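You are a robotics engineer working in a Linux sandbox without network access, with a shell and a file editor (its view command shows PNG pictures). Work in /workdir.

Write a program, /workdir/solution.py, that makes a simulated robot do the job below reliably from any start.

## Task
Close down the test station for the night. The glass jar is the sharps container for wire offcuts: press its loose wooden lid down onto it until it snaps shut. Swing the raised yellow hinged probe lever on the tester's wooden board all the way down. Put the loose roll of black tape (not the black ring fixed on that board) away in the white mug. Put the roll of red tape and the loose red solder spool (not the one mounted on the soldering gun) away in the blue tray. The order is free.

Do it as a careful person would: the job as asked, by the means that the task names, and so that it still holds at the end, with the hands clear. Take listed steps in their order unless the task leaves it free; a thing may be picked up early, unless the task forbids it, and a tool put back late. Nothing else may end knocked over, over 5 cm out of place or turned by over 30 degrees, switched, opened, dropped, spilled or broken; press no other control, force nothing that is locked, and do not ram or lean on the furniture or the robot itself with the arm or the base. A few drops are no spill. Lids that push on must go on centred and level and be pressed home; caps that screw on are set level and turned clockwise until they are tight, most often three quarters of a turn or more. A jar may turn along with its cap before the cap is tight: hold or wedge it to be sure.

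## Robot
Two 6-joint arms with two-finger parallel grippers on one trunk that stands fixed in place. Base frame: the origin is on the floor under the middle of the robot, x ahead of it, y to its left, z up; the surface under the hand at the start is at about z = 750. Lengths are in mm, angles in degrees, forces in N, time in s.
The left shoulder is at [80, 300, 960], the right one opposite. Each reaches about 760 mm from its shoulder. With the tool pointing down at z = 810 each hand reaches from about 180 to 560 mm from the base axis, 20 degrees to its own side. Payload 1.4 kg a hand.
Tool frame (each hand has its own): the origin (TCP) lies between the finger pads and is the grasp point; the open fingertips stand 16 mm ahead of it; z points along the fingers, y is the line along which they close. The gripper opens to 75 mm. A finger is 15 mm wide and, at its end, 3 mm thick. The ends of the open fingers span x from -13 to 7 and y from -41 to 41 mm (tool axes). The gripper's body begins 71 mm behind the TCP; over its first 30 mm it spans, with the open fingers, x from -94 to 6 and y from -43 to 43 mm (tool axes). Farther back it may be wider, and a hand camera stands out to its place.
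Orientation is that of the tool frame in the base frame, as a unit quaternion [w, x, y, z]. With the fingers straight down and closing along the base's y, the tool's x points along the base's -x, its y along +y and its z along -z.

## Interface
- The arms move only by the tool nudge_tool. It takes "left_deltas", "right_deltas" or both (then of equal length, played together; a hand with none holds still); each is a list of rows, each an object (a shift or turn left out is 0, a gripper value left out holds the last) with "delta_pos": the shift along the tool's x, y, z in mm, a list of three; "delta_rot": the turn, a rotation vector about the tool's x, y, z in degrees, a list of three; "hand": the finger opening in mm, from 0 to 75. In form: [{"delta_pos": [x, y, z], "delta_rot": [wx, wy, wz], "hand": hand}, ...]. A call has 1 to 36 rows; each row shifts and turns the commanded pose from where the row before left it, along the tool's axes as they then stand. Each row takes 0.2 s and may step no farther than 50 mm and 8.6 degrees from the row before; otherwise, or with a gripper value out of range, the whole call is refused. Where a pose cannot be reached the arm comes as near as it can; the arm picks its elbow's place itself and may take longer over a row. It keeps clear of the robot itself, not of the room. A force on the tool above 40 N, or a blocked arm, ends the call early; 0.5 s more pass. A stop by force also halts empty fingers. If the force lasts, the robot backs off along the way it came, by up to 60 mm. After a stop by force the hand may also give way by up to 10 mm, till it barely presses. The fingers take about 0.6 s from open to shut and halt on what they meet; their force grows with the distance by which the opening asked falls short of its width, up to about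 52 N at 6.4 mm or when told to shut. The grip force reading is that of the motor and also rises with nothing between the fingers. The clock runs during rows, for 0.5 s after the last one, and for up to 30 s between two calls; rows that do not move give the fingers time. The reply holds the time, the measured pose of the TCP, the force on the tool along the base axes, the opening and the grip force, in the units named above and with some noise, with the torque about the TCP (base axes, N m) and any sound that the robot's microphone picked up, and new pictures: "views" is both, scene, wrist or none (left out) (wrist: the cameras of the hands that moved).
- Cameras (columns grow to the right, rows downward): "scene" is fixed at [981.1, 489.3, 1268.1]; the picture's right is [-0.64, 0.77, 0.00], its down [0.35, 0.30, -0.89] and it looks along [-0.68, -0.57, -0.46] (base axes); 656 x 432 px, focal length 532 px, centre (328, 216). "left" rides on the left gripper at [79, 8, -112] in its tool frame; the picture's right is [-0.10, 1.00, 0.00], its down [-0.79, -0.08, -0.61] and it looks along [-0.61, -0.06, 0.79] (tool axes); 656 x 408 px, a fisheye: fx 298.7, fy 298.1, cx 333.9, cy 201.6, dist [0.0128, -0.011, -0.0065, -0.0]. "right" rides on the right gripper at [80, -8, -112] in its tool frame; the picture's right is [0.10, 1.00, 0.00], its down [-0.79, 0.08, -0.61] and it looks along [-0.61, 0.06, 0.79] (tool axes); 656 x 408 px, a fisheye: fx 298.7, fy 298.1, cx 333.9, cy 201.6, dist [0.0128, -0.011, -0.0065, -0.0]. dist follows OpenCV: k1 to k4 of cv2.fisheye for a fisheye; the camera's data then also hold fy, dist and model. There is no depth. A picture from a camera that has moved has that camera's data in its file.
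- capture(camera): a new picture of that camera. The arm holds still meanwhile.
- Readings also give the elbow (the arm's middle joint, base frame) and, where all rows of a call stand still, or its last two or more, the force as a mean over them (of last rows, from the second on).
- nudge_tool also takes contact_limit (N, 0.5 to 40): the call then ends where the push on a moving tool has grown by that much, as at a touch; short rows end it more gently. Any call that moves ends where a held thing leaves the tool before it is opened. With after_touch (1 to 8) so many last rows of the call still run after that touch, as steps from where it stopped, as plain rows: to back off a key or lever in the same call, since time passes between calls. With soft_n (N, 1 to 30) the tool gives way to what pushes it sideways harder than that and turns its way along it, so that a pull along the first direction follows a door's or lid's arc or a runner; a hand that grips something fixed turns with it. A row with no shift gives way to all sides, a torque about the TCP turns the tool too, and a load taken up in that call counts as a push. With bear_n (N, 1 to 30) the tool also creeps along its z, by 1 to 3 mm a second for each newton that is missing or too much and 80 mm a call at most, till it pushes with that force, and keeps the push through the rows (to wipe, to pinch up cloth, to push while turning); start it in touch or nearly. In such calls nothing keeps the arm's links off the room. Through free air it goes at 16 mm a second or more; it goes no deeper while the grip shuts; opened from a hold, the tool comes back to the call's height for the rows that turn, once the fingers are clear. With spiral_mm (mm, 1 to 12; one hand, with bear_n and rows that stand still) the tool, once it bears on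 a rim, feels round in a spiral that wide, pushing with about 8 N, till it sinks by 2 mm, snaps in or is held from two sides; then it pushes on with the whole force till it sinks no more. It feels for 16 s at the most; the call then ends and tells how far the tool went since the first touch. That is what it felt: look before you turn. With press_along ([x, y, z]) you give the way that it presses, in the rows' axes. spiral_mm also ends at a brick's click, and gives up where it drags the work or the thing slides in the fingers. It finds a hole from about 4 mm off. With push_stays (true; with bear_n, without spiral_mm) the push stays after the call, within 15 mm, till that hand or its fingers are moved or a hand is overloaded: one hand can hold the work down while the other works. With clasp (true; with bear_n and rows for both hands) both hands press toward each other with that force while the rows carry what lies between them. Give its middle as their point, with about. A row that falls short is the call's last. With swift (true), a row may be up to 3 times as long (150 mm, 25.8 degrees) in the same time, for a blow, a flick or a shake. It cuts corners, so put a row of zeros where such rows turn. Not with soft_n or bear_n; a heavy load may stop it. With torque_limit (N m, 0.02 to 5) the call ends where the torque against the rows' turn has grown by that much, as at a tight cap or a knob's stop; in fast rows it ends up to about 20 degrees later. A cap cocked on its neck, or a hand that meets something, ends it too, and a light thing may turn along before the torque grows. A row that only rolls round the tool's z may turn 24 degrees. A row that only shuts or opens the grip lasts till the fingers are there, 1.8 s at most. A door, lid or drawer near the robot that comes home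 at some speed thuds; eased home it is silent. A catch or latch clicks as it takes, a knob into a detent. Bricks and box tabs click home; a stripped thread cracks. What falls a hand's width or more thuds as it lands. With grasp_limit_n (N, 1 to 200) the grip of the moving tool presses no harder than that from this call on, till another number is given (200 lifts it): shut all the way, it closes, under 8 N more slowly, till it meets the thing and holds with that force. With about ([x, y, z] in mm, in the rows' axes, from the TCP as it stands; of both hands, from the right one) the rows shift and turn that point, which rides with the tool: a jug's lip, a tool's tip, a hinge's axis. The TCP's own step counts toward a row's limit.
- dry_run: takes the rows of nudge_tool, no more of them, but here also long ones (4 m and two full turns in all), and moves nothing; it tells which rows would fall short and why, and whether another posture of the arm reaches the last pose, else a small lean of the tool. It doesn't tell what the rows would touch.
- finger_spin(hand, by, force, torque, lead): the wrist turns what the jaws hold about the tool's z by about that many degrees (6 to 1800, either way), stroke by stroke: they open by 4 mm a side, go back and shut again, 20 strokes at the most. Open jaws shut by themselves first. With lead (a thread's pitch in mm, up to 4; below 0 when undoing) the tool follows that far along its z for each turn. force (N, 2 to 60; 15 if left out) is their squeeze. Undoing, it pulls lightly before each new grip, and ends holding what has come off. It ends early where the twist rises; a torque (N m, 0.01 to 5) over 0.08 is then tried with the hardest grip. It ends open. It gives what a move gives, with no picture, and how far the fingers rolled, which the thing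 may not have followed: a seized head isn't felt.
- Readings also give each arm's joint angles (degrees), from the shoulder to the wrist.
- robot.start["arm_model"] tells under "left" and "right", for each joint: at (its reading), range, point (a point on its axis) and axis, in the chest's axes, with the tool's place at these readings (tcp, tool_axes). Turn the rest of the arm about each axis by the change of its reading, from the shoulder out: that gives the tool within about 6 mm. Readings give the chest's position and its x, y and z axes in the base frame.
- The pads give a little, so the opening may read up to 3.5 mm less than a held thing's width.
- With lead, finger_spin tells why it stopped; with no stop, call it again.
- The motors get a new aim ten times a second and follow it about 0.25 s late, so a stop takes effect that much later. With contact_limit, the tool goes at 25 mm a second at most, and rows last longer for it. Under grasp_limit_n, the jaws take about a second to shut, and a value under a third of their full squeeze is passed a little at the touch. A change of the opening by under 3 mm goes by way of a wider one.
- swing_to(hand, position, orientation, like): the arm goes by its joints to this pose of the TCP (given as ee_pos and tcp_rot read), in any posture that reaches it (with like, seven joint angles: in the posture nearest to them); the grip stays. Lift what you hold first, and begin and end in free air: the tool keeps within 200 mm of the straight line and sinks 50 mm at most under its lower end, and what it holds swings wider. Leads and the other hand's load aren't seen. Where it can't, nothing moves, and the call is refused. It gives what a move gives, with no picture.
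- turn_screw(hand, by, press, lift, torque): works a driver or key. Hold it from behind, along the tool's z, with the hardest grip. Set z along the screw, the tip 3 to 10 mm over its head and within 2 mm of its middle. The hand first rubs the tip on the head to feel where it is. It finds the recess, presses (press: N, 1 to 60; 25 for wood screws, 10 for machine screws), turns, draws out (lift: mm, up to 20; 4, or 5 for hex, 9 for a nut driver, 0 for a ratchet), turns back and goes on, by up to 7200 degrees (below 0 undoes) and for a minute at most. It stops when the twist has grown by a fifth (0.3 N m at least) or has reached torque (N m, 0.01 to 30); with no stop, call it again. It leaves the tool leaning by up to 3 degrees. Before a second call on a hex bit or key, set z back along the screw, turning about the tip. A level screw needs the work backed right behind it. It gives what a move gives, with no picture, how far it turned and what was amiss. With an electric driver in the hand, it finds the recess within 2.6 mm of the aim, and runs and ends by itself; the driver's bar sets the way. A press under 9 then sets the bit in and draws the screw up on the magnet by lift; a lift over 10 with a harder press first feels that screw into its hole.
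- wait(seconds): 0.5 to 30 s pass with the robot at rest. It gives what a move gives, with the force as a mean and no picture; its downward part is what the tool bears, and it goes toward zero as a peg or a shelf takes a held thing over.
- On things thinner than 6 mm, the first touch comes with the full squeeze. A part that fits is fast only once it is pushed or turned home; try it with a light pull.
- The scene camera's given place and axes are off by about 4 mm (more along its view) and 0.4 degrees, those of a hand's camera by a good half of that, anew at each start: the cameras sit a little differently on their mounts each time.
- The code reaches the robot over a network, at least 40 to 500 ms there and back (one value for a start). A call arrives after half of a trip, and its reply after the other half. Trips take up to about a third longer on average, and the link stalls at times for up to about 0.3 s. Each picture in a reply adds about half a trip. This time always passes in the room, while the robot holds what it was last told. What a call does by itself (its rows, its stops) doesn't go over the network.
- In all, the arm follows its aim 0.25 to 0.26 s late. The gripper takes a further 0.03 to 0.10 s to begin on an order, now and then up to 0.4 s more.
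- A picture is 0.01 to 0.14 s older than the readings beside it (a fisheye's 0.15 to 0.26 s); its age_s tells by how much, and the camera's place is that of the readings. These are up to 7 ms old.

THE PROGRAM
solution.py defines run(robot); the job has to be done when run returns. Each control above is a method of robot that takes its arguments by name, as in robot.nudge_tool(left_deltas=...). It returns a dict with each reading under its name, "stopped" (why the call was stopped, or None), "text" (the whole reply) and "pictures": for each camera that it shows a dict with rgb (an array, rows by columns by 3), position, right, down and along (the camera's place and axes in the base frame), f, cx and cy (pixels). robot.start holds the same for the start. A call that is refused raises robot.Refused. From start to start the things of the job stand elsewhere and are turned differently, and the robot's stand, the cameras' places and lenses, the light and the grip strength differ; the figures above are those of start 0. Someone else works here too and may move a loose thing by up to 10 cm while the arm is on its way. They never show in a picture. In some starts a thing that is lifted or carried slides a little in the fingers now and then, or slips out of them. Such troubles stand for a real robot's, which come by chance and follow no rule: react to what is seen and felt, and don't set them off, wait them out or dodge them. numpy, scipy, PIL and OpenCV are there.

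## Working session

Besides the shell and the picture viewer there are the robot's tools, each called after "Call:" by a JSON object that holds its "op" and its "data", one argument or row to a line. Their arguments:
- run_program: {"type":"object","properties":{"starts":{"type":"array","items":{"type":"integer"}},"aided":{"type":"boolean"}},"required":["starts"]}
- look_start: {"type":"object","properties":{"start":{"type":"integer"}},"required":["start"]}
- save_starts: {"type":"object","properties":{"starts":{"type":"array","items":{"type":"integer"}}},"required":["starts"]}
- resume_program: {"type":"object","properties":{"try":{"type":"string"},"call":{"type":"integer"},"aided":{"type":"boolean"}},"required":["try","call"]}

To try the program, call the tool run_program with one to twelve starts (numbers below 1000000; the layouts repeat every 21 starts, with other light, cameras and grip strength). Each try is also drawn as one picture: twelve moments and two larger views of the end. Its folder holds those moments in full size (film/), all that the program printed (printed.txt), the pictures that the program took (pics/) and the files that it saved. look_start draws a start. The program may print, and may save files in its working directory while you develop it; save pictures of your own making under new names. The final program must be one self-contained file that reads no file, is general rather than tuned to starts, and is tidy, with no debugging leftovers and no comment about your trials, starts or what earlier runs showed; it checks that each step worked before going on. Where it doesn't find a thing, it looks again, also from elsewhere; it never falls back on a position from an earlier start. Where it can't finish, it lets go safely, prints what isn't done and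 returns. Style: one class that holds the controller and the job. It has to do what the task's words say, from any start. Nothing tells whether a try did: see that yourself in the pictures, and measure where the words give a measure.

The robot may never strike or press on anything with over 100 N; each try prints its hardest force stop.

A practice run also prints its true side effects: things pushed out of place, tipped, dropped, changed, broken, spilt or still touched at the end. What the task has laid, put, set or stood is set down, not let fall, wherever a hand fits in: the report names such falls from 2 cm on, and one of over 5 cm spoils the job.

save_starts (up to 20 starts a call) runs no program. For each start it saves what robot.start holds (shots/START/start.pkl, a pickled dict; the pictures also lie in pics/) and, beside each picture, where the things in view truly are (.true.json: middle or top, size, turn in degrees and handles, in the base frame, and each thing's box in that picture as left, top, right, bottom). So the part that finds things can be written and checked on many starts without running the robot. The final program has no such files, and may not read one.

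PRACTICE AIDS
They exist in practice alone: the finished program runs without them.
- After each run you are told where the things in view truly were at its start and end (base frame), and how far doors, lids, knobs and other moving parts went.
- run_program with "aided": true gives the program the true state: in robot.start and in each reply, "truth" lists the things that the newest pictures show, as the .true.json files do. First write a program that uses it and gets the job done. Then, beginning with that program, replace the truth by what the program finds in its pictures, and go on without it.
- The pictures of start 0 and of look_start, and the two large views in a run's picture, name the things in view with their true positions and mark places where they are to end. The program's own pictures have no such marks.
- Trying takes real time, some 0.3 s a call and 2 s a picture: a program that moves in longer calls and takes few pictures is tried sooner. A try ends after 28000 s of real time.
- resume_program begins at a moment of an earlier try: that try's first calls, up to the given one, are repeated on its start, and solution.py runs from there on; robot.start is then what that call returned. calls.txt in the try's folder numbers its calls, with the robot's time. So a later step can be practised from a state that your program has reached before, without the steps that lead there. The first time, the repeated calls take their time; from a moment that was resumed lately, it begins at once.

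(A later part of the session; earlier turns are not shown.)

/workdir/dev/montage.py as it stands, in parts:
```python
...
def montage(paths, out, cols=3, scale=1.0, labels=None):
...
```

Call:
{"op": "run_program", "data": {
  "starts": [21,23,24,27,30,33,36,40],
  "aided": true
}}

```text
start 21: the program ran to its end; ended at 70 s after 67 calls; force stops 0; side effects: none; picture: runs/015_start21/film.png
truly, at the start (base frame, mm): glass storage jar middle [530.0, -64.0, 792.0], turned -135.0 degrees; probe lever middle [570.0, -281.0, 823.0], turned to 95.0 degrees (shut 0.0, open 95.0); insulating tape middle [590.0, 133.0, 759.0], turned 76.0 degrees; mug middle [658.0, 6.0, 797.0], turned 146.0 degrees; solder spool middle [506.0, 86.0, 764.0], turned -76.0 degrees; blue tray middle [385.0, -145.0, 765.0], turned -132.0 degrees; insulating tape middle [405.0, 11.0, 759.0], turned 130.0 degrees; kitchen scale middle [262.0, -283.0, 759.0], turned -135.0 degrees; led tester cord middle [550.0, -379.0, 776.0]; fume fan cord middle [612.0, -350.0, 761.0]; led tester plug middle [552.0, -495.0, 787.0], turned -135.0 degrees; kitchen scale tare button middle [162.0, -261.0, 769.0], slid to -0.0 (shut 0.0, open 2.0); lid middle [527.0, -67.0, 844.0], turned -135.0 degrees; test button middle [660.0, -242.0, 817.0], slid to -0.0 (shut 0.0, open 4.0); fume fan plug middle [481.0, -566.0, 787.0], turned -135.0 degrees; short wire middle [539.0, -72.0, 756.0], turned -135.0 degrees
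truly, at the end (base frame, mm): glass storage jar middle [530.0, -64.0, 792.0], turned -135.0 degrees; probe lever middle [570.0, -281.0, 823.0], turned to 95.0 degrees (shut 0.0, open 95.0); insulating tape middle [590.0, 133.0, 759.0], turned 76.0 degrees; mug middle [658.0, 6.0, 797.0], turned 146.0 degrees; solder spool middle [506.0, 86.0, 764.0], turned -76.0 degrees; blue tray middle [385.0, -145.0, 765.0], turned -132.0 degrees; insulating tape middle [405.0, 11.0, 759.0], turned 130.0 degrees; lid middle [527.0, -67.0, 844.0], turned -135.0 degrees; short wire middle [539.0, -72.0, 756.0], turned -135.0 degrees; steel wool middle [806.0, 64.0, 768.0], turned -135.0 degrees; short wire middle [535.0, -68.0, 756.0], turned -135.0 degrees; tester power switch middle [735.0, -170.0, 818.0], slid to 0.0 (shut 0.0, open 12.0); steel dish middle [806.0, 64.0, 759.0], turned -135.0 degrees; voltage dial middle [696.0, -212.0, 820.0], turned to 0.0 degrees (shut -40.0, open 40.0); pliers handle middle [754.0, 164.0, 755.0], turned to 17.0 degrees (shut 0.0, open 32.0); kitchen scale middle [262.0, -283.0, 759.0], turned -135.0 degrees
truly, parts that move: probe lever turns from 0 (shut) to 95 (open) degrees: 95 at the start, 95 to 95 on the way, 95 at the end; kitchen scale tare button slides from 0 (shut) to 2 (open) mm: -0 at the start, -0 to -0 on the way, -0 at the end; test button slides from 0 (shut) to 4 (open) mm: -0 at the start, -0 to -0 on the way, -0 at the end; voltage dial turns from -40 (shut) to 40 (open) degrees: 0 at the start, 0 to 0 on the way, 0 at the end; tester power switch slides from 0 (shut) to 12 (open) mm: 0 at the start, 0 to 0 on the way, 0 at the end; gun power switch slides from 0 (shut) to 8 (open) mm: 8 at the start, 8 to 8 on the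 way, 8 at the end; pliers handle turns from 0 (shut) to 32 (open) degrees: 17 at the start, 17 to 17 on the way, 17 at the end

start 23: the program ran to its end; ended at 74 s after 67 calls; force stops 0; side effects: none; picture: runs/015_start23/film.png
truly, at the start (base frame, mm): glass storage jar middle [495.0, -28.0, 792.0], turned -135.0 degrees; probe lever middle [534.0, -246.0, 823.0], turned to 95.0 degrees (shut 0.0, open 95.0); insulating tape middle [586.0, 193.0, 759.0], turned 158.0 degrees; mug middle [634.0, 38.0, 797.0], turned -88.0 degrees; solder spool middle [445.0, 103.0, 764.0], turned 10.0 degrees; blue tray middle [361.0, -119.0, 765.0], turned -133.0 degrees; insulating tape middle [385.0, 19.0, 759.0], turned -43.0 degrees; led tester cord middle [514.0, -343.0, 776.0]; led tester plug middle [516.0, -460.0, 787.0], turned -135.0 degrees; fume fan cord middle [576.0, -314.0, 761.0]; kitchen scale middle [226.0, -247.0, 759.0], turned -135.0 degrees; fume fan plug middle [445.0, -530.0, 787.0], turned -135.0 degrees; test button middle [625.0, -206.0, 817.0], slid to -0.0 (shut 0.0, open 4.0); soldering gun plug middle [455.0, 125.0, 665.0], turned -135.0 degrees; gun power switch middle [664.0, 307.0, 786.0], slid to 8.0 (shut 0.0, open 8.0); lid middle [492.0, -32.0, 844.0], turned -135.0 degrees
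truly, at the end (base frame, mm): glass storage jar middle [495.0, -28.0, 792.0], turned -135.0 degrees; probe lever middle [534.0, -246.0, 823.0], turned to 95.0 degrees (shut 0.0, open 95.0); insulating tape middle [586.0, 193.0, 759.0], turned 158.0 degrees; mug middle [634.0, 38.0, 797.0], turned -88.0 degrees; solder spool middle [445.0, 103.0, 764.0], turned 10.0 degrees; blue tray middle [361.0, -119.0, 765.0], turned -133.0 degrees; insulating tape middle [385.0, 19.0, 759.0], turned -43.0 degrees; lid middle [492.0, -32.0, 844.0], turned -135.0 degrees; steel wool middle [771.0, 99.0, 768.0], turned -135.0 degrees; steel dish middle [771.0, 99.0, 759.0], turned -135.0 degrees; short wire middle [503.0, -37.0, 756.0], turned -135.0 degrees; short wire middle [499.0, -32.0, 756.0], turned -135.0 degrees; short wire middle [491.0, -24.0, 756.0], turned -135.0 degrees; pliers handle middle [719.0, 199.0, 755.0], turned to 17.0 degrees (shut 0.0, open 32.0); tester power switch middle [700.0, -134.0, 818.0], slid to 0.0 (shut 0.0, open 12.0); long-nose pliers middle [722.0, 234.0, 755.0], turned -162.0 degrees
truly, parts that move: probe lever turns from 0 (shut) to 95 (open) degrees: 95 at the start, 95 to 95 on the way, 95 at the end; test button slides from 0 (shut) to 4 (open) mm: -0 at the start, -0 to -0 on the way, -0 at the end; gun power switch slides from 0 (shut) to 8 (open) mm: 8 at the start, 8 to 8 on the way, 8 at the end; voltage dial turns from -40 (shut) to 40 (open) degrees: 0 at the start, 0 to 0 on the way, 0 at the end; tester power switch slides from 0 (shut) to 12 (open) mm: 0 at the start, 0 to 0 on the way, 0 at the end; kitchen scale tare button slides from 0 (shut) to 2 (open) mm: -0 at the start, -0 to -0 on the way, -0 at the end; pliers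 handle turns from 0 (shut) to 32 (open) degrees: 17 at the start, 17 to 17 on the way, 17 at the end; solder feed trigger slides from 0 (shut) to 9 (open) mm: -0 at the start, -0 to -0 on the way, -0 at the end

start 24: the program ran to its end; ended at 70 s after 67 calls; force stops 0; side effects: none; picture: runs/015_start24/film.png
truly, at the start (base frame, mm): glass storage jar middle [420.0, -20.0, 792.0], turned -90.0 degrees; probe lever middle [601.0, -146.0, 823.0], turned to 95.0 degrees (shut 0.0, open 95.0); insulating tape middle [337.0, 179.0, 759.0], turned -176.0 degrees; mug middle [470.0, 92.0, 797.0], turned 11.0 degrees; solder spool middle [293.0, 89.0, 764.0], turned 135.0 degrees; blue tray middle [375.0, -180.0, 765.0], turned -87.0 degrees; insulating tape middle [326.0, -52.0, 759.0], turned -87.0 degrees; pliers handle middle [418.0, 299.0, 755.0], turned to 17.0 degrees (shut 0.0, open 32.0); long-nose pliers middle [395.0, 326.0, 755.0], turned -117.0 degrees; gun power switch middle [302.0, 337.0, 786.0], slid to 8.0 (shut 0.0, open 8.0); soldering gun middle [306.0, 384.0, 766.0], turned -88.0 degrees; lamp cap middle [447.0, 396.0, 756.0], turned -31.0 degrees; steel wool middle [525.0, 265.0, 768.0], turned -90.0 degrees; steel dish middle [525.0, 265.0, 759.0], turned -90.0 degrees; lamp cap middle [443.0, 450.0, 756.0], turned 92.0 degrees; solder feed trigger middle [285.0, 429.0, 763.0], slid to -0.0 (shut 0.0, open 9.0)
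truly, at the end (base frame, mm): glass storage jar middle [422.0, -20.0, 792.0], turned -89.0 degrees; probe lever middle [601.0, -146.0, 823.0], turned to 95.0 degrees (shut 0.0, open 95.0); insulating tape middle [337.0, 179.0, 759.0], turned -176.0 degrees; mug middle [470.0, 92.0, 797.0], turned 11.0 degrees; solder spool middle [293.0, 89.0, 764.0], turned 135.0 degrees; blue tray middle [375.0, -180.0, 765.0], turned -87.0 degrees; insulating tape middle [326.0, -52.0, 759.0], turned -87.0 degrees; lid middle [424.0, -26.0, 843.0], turned -90.0 degrees; short wire middle [434.0, -20.0, 756.0], turned -89.0 degrees; short wire middle [428.0, -20.0, 756.0], turned -89.0 degrees; short wire middle [416.0, -21.0, 756.0], turned -89.0 degrees; tester power switch middle [640.0, 50.0, 818.0], slid to 0.0 (shut 0.0, open 12.0); steel wool middle [525.0, 265.0, 768.0], turned -90.0 degrees; voltage dial middle [642.0, -8.0, 820.0], turned to 0.0 degrees (shut -40.0, open 40.0); steel dish middle [525.0, 265.0, 759.0], turned -90.0 degrees; kitchen scale tare button middle [299.0, -420.0, 769.0], slid to -0.0 (shut 0.0, open 2.0)
truly, parts that move: probe lever turns from 0 (shut) to 95 (open) degrees: 95 at the start, 95 to 95 on the way, 95 at the end; pliers handle turns from 0 (shut) to 32 (open) degrees: 17 at the start, 17 to 17 on the way, 17 at the end; gun power switch slides from 0 (shut) to 8 (open) mm: 8 at the start, 8 to 8 on the way, 8 at the end; solder feed trigger slides from 0 (shut) to 9 (open) mm: -0 at the start, -0 to -0 on the way, -0 at the end; kitchen scale tare button slides from 0 (shut) to 2 (open) mm: -0 at the start, -0 to -0 on the way, -0 at the end; test button slides from 0 (shut) to 4 (open) mm: -0 at the start, -0 to -0 on the way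, -0 at the end; voltage dial turns from -40 (shut) to 40 (open) degrees: 0 at the start, 0 to 0 on the way, 0 at the end; tester power switch slides from 0 (shut) to 12 (open) mm: 0 at the start, 0 to 0 on the way, 0 at the end

start 27: the program ran to its end; ended at 76 s after 67 calls; force stops 0; side effects: none; picture: runs/015_start27/film.png
truly, at the start (base frame, mm): glass storage jar middle [530.0, 7.0, 792.0], turned -135.0 degrees; probe lever middle [570.0, -210.0, 823.0], turned to 95.0 degrees (shut 0.0, open 95.0); insulating tape middle [588.0, 203.0, 759.0], turned -20.0 degrees; mug middle [663.0, 79.0, 797.0], turned 43.0 degrees; solder spool middle [511.0, 117.0, 764.0], turned 61.0 degrees; blue tray middle [385.0, -74.0, 765.0], turned -132.0 degrees; insulating tape middle [433.0, 54.0, 759.0], turned -42.0 degrees; led tester cord middle [550.0, -308.0, 776.0]; kitchen scale middle [262.0, -212.0, 759.0], turned -135.0 degrees; led tester plug middle [552.0, -424.0, 787.0], turned -135.0 degrees; fume fan plug middle [481.0, -495.0, 787.0], turned -135.0 degrees; fume fan cord middle [612.0, -279.0, 761.0]; soldering gun plug middle [490.0, 160.0, 665.0], turned -135.0 degrees; test button middle [660.0, -171.0, 817.0], slid to -0.0 (shut 0.0, open 4.0); lid middle [527.0, 3.0, 844.0], turned -135.0 degrees; short wire middle [526.0, 11.0, 756.0], turned -135.0 degrees
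truly, at the end (base frame, mm): glass storage jar middle [530.0, 7.0, 792.0], turned -135.0 degrees; probe lever middle [570.0, -210.0, 823.0], turned to 95.0 degrees (shut 0.0, open 95.0); insulating tape middle [588.0, 203.0, 759.0], turned -20.0 degrees; mug middle [663.0, 79.0, 797.0], turned 43.0 degrees; solder spool middle [511.0, 117.0, 764.0], turned 61.0 degrees; blue tray middle [385.0, -74.0, 765.0], turned -132.0 degrees; insulating tape middle [459.0, 69.0, 759.0], turned -40.0 degrees; lid middle [527.0, 3.0, 844.0], turned -135.0 degrees; short wire middle [539.0, -1.0, 756.0], turned -135.0 degrees; short wire middle [535.0, 3.0, 756.0], turned -135.0 degrees; short wire middle [526.0, 11.0, 756.0], turned -135.0 degrees; tester power switch middle [735.0, -99.0, 818.0], slid to 0.0 (shut 0.0, open 12.0); steel wool middle [806.0, 134.0, 768.0], turned -135.0 degrees; steel dish middle [806.0, 134.0, 759.0], turned -135.0 degrees; voltage dial middle [696.0, -141.0, 820.0], turned to 0.0 degrees (shut -40.0, open 40.0); pliers handle middle [754.0, 234.0, 755.0], turned to 17.0 degrees (shut 0.0, open 32.0)
truly, parts that move: probe lever turns from 0 (shut) to 95 (open) degrees: 95 at the start, 95 to 95 on the way, 95 at the end; test button slides from 0 (shut) to 4 (open) mm: -0 at the start, -0 to -0 on the way, -0 at the end; voltage dial turns from -40 (shut) to 40 (open) degrees: 0 at the start, 0 to 0 on the way, 0 at the end; kitchen scale tare button slides from 0 (shut) to 2 (open) mm: -0 at the start, -0 to -0 on the way, -0 at the end; tester power switch slides from 0 (shut) to 12 (open) mm: 0 at the start, 0 to 0 on the way, 0 at the end; gun power switch slides from 0 (shut) to 8 (open) mm: 8 at the start, 8 to 8 on the way, 8 at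 the end; pliers handle turns from 0 (shut) to 32 (open) degrees: 17 at the start, 17 to 17 on the way, 17 at the end

start 30: the program ran to its end; ended at 80 s after 67 calls; force stops 0; side effects: none; picture: runs/015_start30/film.png
truly, at the start (base frame, mm): glass storage jar middle [530.0, -64.0, 792.0], turned -135.0 degrees; probe lever middle [570.0, -281.0, 823.0], turned to 95.0 degrees (shut 0.0, open 95.0); insulating tape middle [581.0, 111.0, 759.0], turned -163.0 degrees; mug middle [661.0, 25.0, 797.0], turned 73.0 degrees; solder spool middle [495.0, 71.0, 764.0], turned -135.0 degrees; blue tray middle [371.0, -151.0, 765.0], turned -136.0 degrees; insulating tape middle [455.0, 10.0, 759.0], turned -44.0 degrees; kitchen scale tare button middle [162.0, -261.0, 769.0], slid to -0.0 (shut 0.0, open 2.0); kitchen scale middle [262.0, -283.0, 759.0], turned -135.0 degrees; lid middle [527.0, -67.0, 844.0], turned -135.0 degrees
truly, at the end (base frame, mm): glass storage jar middle [530.0, -64.0, 792.0], turned -135.0 degrees; probe lever middle [570.0, -281.0, 823.0], turned to 95.0 degrees (shut 0.0, open 95.0); insulating tape middle [581.0, 111.0, 759.0], turned -163.0 degrees; mug middle [661.0, 25.0, 797.0], turned 73.0 degrees; solder spool middle [495.0, 71.0, 764.0], turned -135.0 degrees; blue tray middle [371.0, -151.0, 765.0], turned -136.0 degrees; insulating tape middle [402.0, -31.0, 759.0], turned -44.0 degrees; lid middle [527.0, -67.0, 844.0], turned -135.0 degrees; short wire middle [539.0, -72.0, 756.0], turned -135.0 degrees; short wire middle [535.0, -68.0, 756.0], turned -135.0 degrees; short wire middle [526.0, -59.0, 756.0], turned -135.0 degrees; steel wool middle [806.0, 64.0, 768.0], turned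 -135.0 degrees; steel dish middle [806.0, 64.0, 759.0], turned -135.0 degrees; tester power switch middle [735.0, -170.0, 818.0], slid to 0.0 (shut 0.0, open 12.0); pliers handle middle [754.0, 164.0, 755.0], turned to 17.0 degrees (shut 0.0, open 32.0); kitchen scale middle [262.0, -283.0, 759.0], turned -135.0 degrees
truly, parts that move: probe lever turns from 0 (shut) to 95 (open) degrees: 95 at the start, 95 to 95 on the way, 95 at the end; kitchen scale tare button slides from 0 (shut) to 2 (open) mm: -0 at the start, -0 to -0 on the way, -0 at the end; test button slides from 0 (shut) to 4 (open) mm: -0 at the start, -0 to -0 on the way, -0 at the end; voltage dial turns from -40 (shut) to 40 (open) degrees: 0 at the start, 0 to 0 on the way, 0 at the end; tester power switch slides from 0 (shut) to 12 (open) mm: 0 at the start, 0 to 0 on the way, 0 at the end; gun power switch slides from 0 (shut) to 8 (open) mm: 8 at the start, 8 to 8 on the way, 8 at the end; pliers handle turns from 0 (shut) to 32 (open) degrees: 17 at the start, 17 to 17 on the way, 17 at the end

start 33: the program ran to its end; ended at 93 s after 67 calls; force stops 0; side effects: none; picture: runs/015_start33/film.png
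truly, at the start (base frame, mm): glass storage jar middle [530.0, 7.0, 792.0], turned -135.0 degrees; probe lever middle [570.0, -210.0, 823.0], turned to 95.0 degrees (shut 0.0, open 95.0); insulating tape middle [610.0, 211.0, 759.0], turned -176.0 degrees; mug middle [670.0, 133.0, 797.0], turned 45.0 degrees; solder spool middle [513.0, 123.0, 764.0], turned -22.0 degrees; blue tray middle [385.0, -74.0, 765.0], turned -132.0 degrees; insulating tape middle [416.0, 77.0, 759.0], turned -112.0 degrees; led tester cord middle [550.0, -308.0, 776.0]; kitchen scale middle [262.0, -212.0, 759.0], turned -135.0 degrees; led tester plug middle [552.0, -424.0, 787.0], turned -135.0 degrees; fume fan plug middle [481.0, -495.0, 787.0], turned -135.0 degrees; fume fan cord middle [612.0, -279.0, 761.0]; soldering gun plug middle [490.0, 160.0, 665.0], turned -135.0 degrees; test button middle [660.0, -171.0, 817.0], slid to -0.0 (shut 0.0, open 4.0); lid middle [527.0, 3.0, 844.0], turned -135.0 degrees; voltage dial middle [696.0, -141.0, 820.0], turned to 0.0 degrees (shut -40.0, open 40.0)
truly, at the end (base frame, mm): glass storage jar middle [530.0, 7.0, 792.0], turned -135.0 degrees; probe lever middle [570.0, -210.0, 823.0], turned to 95.0 degrees (shut 0.0, open 95.0); insulating tape middle [610.0, 211.0, 759.0], turned -176.0 degrees; mug middle [670.0, 133.0, 797.0], turned 45.0 degrees; solder spool middle [513.0, 123.0, 764.0], turned -22.0 degrees; blue tray middle [385.0, -74.0, 765.0], turned -132.0 degrees; insulating tape middle [416.0, 77.0, 759.0], turned -112.0 degrees; lid middle [527.0, 3.0, 844.0], turned -135.0 degrees; steel wool middle [806.0, 134.0, 768.0], turned -135.0 degrees; pliers handle middle [754.0, 234.0, 755.0], turned to 17.0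 degrees (shut 0.0, open 32.0); steel dish middle [806.0, 134.0, 759.0], turned -135.0 degrees; short wire middle [535.0, 3.0, 756.0], turned -135.0 degrees; short wire middle [539.0, -1.0, 756.0], turned -135.0 degrees; short wire middle [526.0, 11.0, 756.0], turned -135.0 degrees; long-nose pliers middle [758.0, 270.0, 755.0], turned -162.0 degrees; gun power switch middle [700.0, 343.0, 786.0], slid to 8.0 (shut 0.0, open 8.0)
truly, parts that move: probe lever turns from 0 (shut) to 95 (open) degrees: 95 at the start, 95 to 95 on the way, 95 at the end; test button slides from 0 (shut) to 4 (open) mm: -0 at the start, -0 to -0 on the way, -0 at the end; voltage dial turns from -40 (shut) to 40 (open) degrees: 0 at the start, 0 to 0 on the way, 0 at the end; top bench drawer unit drawer slides from 0 (shut) to 315 (open) mm: 0 at the start, 0 to 0 on the way, 0 at the end; tester power switch slides from 0 (shut) to 12 (open) mm: 0 at the start, 0 to 0 on the way, 0 at the end; kitchen scale tare button slides from 0 (shut) to 2 (open) mm: -0 at the start, -0 to -0 on the way, -0 at the end; gun power switch slides from 0 (shut) to 8 (open) mm: 8 at the start, 8 to 8 on the way, 8 at the end; pliers handle turns from 0 (shut) to 32 (open) degrees: 17 at the start, 17 to 17 on the way, 17 at the end

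start 36: the program ran to its end; ended at 92 s after 67 calls; force stops 0; side effects: none; picture: runs/015_start36/film.png
truly, at the start (base frame, mm): glass storage jar middle [530.0, -64.0, 792.0], turned -135.0 degrees; probe lever middle [570.0, -281.0, 823.0], turned to 95.0 degrees (shut 0.0, open 95.0); insulating tape middle [617.0, 172.0, 759.0], turned -51.0 degrees; mug middle [656.0, 7.0, 797.0], turned -37.0 degrees; solder spool middle [523.0, 112.0, 764.0], turned -107.0 degrees; blue tray middle [356.0, -118.0, 765.0], turned -122.0 degrees; insulating tape middle [433.0, 4.0, 759.0], turned -101.0 degrees; kitchen scale middle [262.0, -283.0, 759.0], turned -135.0 degrees; soldering gun plug middle [490.0, 90.0, 665.0], turned -135.0 degrees; soldering gun middle [735.0, 303.0, 766.0], turned -133.0 degrees; lid middle [527.0, -67.0, 844.0], turned -135.0 degrees; long-nose pliers middle [758.0, 199.0, 755.0], turned -162.0 degrees; pliers handle middle [754.0, 164.0, 755.0], turned to 17.0 degrees (shut 0.0, open 32.0); short wire middle [526.0, -59.0, 756.0], turned -135.0 degrees
truly, at the end (base frame, mm): glass storage jar middle [530.0, -64.0, 792.0], turned -135.0 degrees; probe lever middle [570.0, -281.0, 823.0], turned to 95.0 degrees (shut 0.0, open 95.0); insulating tape middle [617.0, 172.0, 759.0], turned -51.0 degrees; mug middle [656.0, 7.0, 797.0], turned -37.0 degrees; solder spool middle [523.0, 112.0, 764.0], turned -107.0 degrees; blue tray middle [356.0, -118.0, 765.0], turned -122.0 degrees; insulating tape middle [433.0, 4.0, 759.0], turned -101.0 degrees; lid middle [527.0, -67.0, 844.0], turned -135.0 degrees; short wire middle [539.0, -72.0, 756.0], turned -135.0 degrees; short wire middle [535.0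, -68.0, 756.0], turned -135.0 degrees; short wire middle [526.0, -59.0, 756.0], turned -135.0 degrees; steel wool middle [806.0, 64.0, 768.0], turned -135.0 degrees; steel dish middle [806.0, 64.0, 759.0], turned -135.0 degrees; pliers handle middle [754.0, 164.0, 755.0], turned to 17.0 degrees (shut 0.0, open 32.0); tester power switch middle [735.0, -170.0, 818.0], slid to 0.0 (shut 0.0, open 12.0); kitchen scale middle [262.0, -283.0, 759.0], turned -135.0 degrees
truly, parts that move: probe lever turns from 0 (shut) to 95 (open) degrees: 95 at the start, 95 to 95 on the way, 95 at the end; pliers handle turns from 0 (shut) to 32 (open) degrees: 17 at the start, 17 to 17 on the way, 17 at the end; test button slides from 0 (shut) to 4 (open) mm: -0 at the start, -0 to -0 on the way, -0 at the end; voltage dial turns from -40 (shut) to 40 (open) degrees: 0 at the start, 0 to 0 on the way, 0 at the end; tester power switch slides from 0 (shut) to 12 (open) mm: 0 at the start, 0 to 0 on the way, 0 at the end; kitchen scale tare button slides from 0 (shut) to 2 (open) mm: -0 at the start, -0 to -0 on the way, -0 at the end; gun power switch slides from 0 (shut) to 8 (open) mm: 8 at the start, 8 to 8 on the way, 8 at the end; solder feed trigger slides from 0 (shut) to 9 (open) mm: -0 at the start, -0 to -0 on the way, -0 at the end

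start 40: the program ran to its end; ended at 96 s after 67 calls; force stops 0; side effects: none; picture: runs/015_start40/film.png
truly, at the start (base frame, mm): glass storage jar middle [495.0, -28.0, 792.0], turned -135.0 degrees; probe lever middle [534.0, -246.0, 823.0], turned to 95.0 degrees (shut 0.0, open 95.0); insulating tape middle [566.0, 177.0, 759.0], turned 160.0 degrees; mug middle [625.0, 32.0, 797.0], turned 17.0 degrees; solder spool middle [447.0, 119.0, 764.0], turned 174.0 degrees; blue tray middle [350.0, -110.0, 765.0], turned -132.0 degrees; insulating tape middle [368.0, 44.0, 759.0], turned -138.0 degrees; led tester cord middle [514.0, -343.0, 776.0]; fume fan cord middle [576.0, -314.0, 761.0]; led tester plug middle [516.0, -460.0, 787.0], turned -135.0 degrees; kitchen scale middle [226.0, -247.0, 759.0], turned -135.0 degrees; fume fan plug middle [445.0, -530.0, 787.0], turned -135.0 degrees; test button middle [625.0, -206.0, 817.0], slid to -0.0 (shut 0.0, open 4.0); soldering gun plug middle [455.0, 125.0, 665.0], turned -135.0 degrees; lid middle [492.0, -32.0, 844.0], turned -135.0 degrees; voltage dial middle [660.0, -177.0, 820.0], turned to 0.0 degrees (shut -40.0, open 40.0)
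truly, at the end (base frame, mm): glass storage jar middle [495.0, -28.0, 792.0], turned -135.0 degrees; probe lever middle [534.0, -246.0, 823.0], turned to 95.0 degrees (shut 0.0, open 95.0); insulating tape middle [566.0, 177.0, 759.0], turned 160.0 degrees; mug middle [625.0, 32.0, 797.0], turned 17.0 degrees; solder spool middle [447.0, 119.0, 764.0], turned 174.0 degrees; blue tray middle [350.0, -110.0, 765.0], turned -132.0 degrees; insulating tape middle [368.0, 44.0, 759.0], turned -138.0 degrees; lid middle [492.0, -32.0, 844.0], turned -135.0 degrees; short wire middle [503.0, -37.0, 756.0], turned -135.0 degrees; short wire middle [499.0, -32.0, 756.0], turned -135.0 degrees; short wire middle [491.0, -24.0, 756.0], turned -135.0 degrees; tester power switch middle [700.0, -134.0, 818.0], slid to 0.0 (shut 0.0, open 12.0); steel wool middle [771.0, 99.0, 768.0], turned -135.0 degrees; steel dish middle [771.0, 99.0, 759.0], turned -135.0 degrees; voltage dial middle [660.0, -177.0, 820.0], turned to 0.0 degrees (shut -40.0, open 40.0); pliers handle middle [719.0, 199.0, 755.0], turned to 17.0 degrees (shut 0.0, open 32.0)
truly, parts that move: probe lever turns from 0 (shut) to 95 (open) degrees: 95 at the start, 95 to 95 on the way, 95 at the end; test button slides from 0 (shut) to 4 (open) mm: -0 at the start, -0 to -0 on the way, -0 at the end; voltage dial turns from -40 (shut) to 40 (open) degrees: 0 at the start, 0 to 0 on the way, 0 at the end; tester power switch slides from 0 (shut) to 12 (open) mm: 0 at the start, 0 to 0 on the way, 0 at the end; gun power switch slides from 0 (shut) to 8 (open) mm: 8 at the start, 8 to 8 on the way, 8 at the end; pliers handle turns from 0 (shut) to 32 (open) degrees: 17 at the start, 17 to 17 on the way, 17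 at the end
```

```bash
cd /workdir; python3 - <<'E'
import pickle,glob,numpy as np,sys
sys.path.insert(0,'dev'); from montage import montage
np.set_printoptions(precision=2,suppress=True,linewidth=170)
A=[[],[],[]]
for d in sorted(glob.glob('runs/015_*')):
    L=pickle.load(open(d+'/log.pkl','rb')); i=0
    while i<len(L):
        if L[i][1] in (20,25):
            for k in range(3): A[k].append(np.r_[L[i+k][3],L[i+k][4]])
            i+=3
        else: i+=1
for a in A: a=np.array(a); print(len(a),'mean',a.mean(0),'\n    sd',a.std(0),'\n    max',abs(a).max(0))
fs=sorted(glob.glob('runs/015_start24/snap*.pkl'))
montage([pickle.load(open(f,'rb'))['pic']['rgb'][...,::-1].copy() for f in fs],'dev/z.png',cols=4,scale=.75,labels=[f.split('/')[-1][5:-4] for f in fs])
E
```

```text
104 mean [-0.28  0.07 -0.51 -0.01 -0.02  0.14 -0.02  0.01 -0.03] 
    sd [1.51 1.09 2.47 0.12 0.39 0.75 0.54 0.15 0.18] 
    max [5.86 2.85 7.81 0.37 1.32 2.9  1.84 0.52 0.46]
104 mean [ 0.17 -0.04  0.03  0.    0.03 -0.07  0.    0.    0.01] 
    sd [0.95 0.75 1.74 0.08 0.29 0.59 0.4  0.12 0.12] 
    max [2.47 1.94 4.8  0.21 1.65 2.93 1.74 0.37 0.4 ]
104 mean [-0.1   0.05 -0.04 -0.    0.    0.01 -0.01  0.    0.  ] 
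    sd [0.91 0.68 1.6  0.08 0.2  0.38 0.3  0.12 0.11] 
    max [2.49 1.67 5.56 0.24 0.86 1.42 0.81 0.4  0.31]
```

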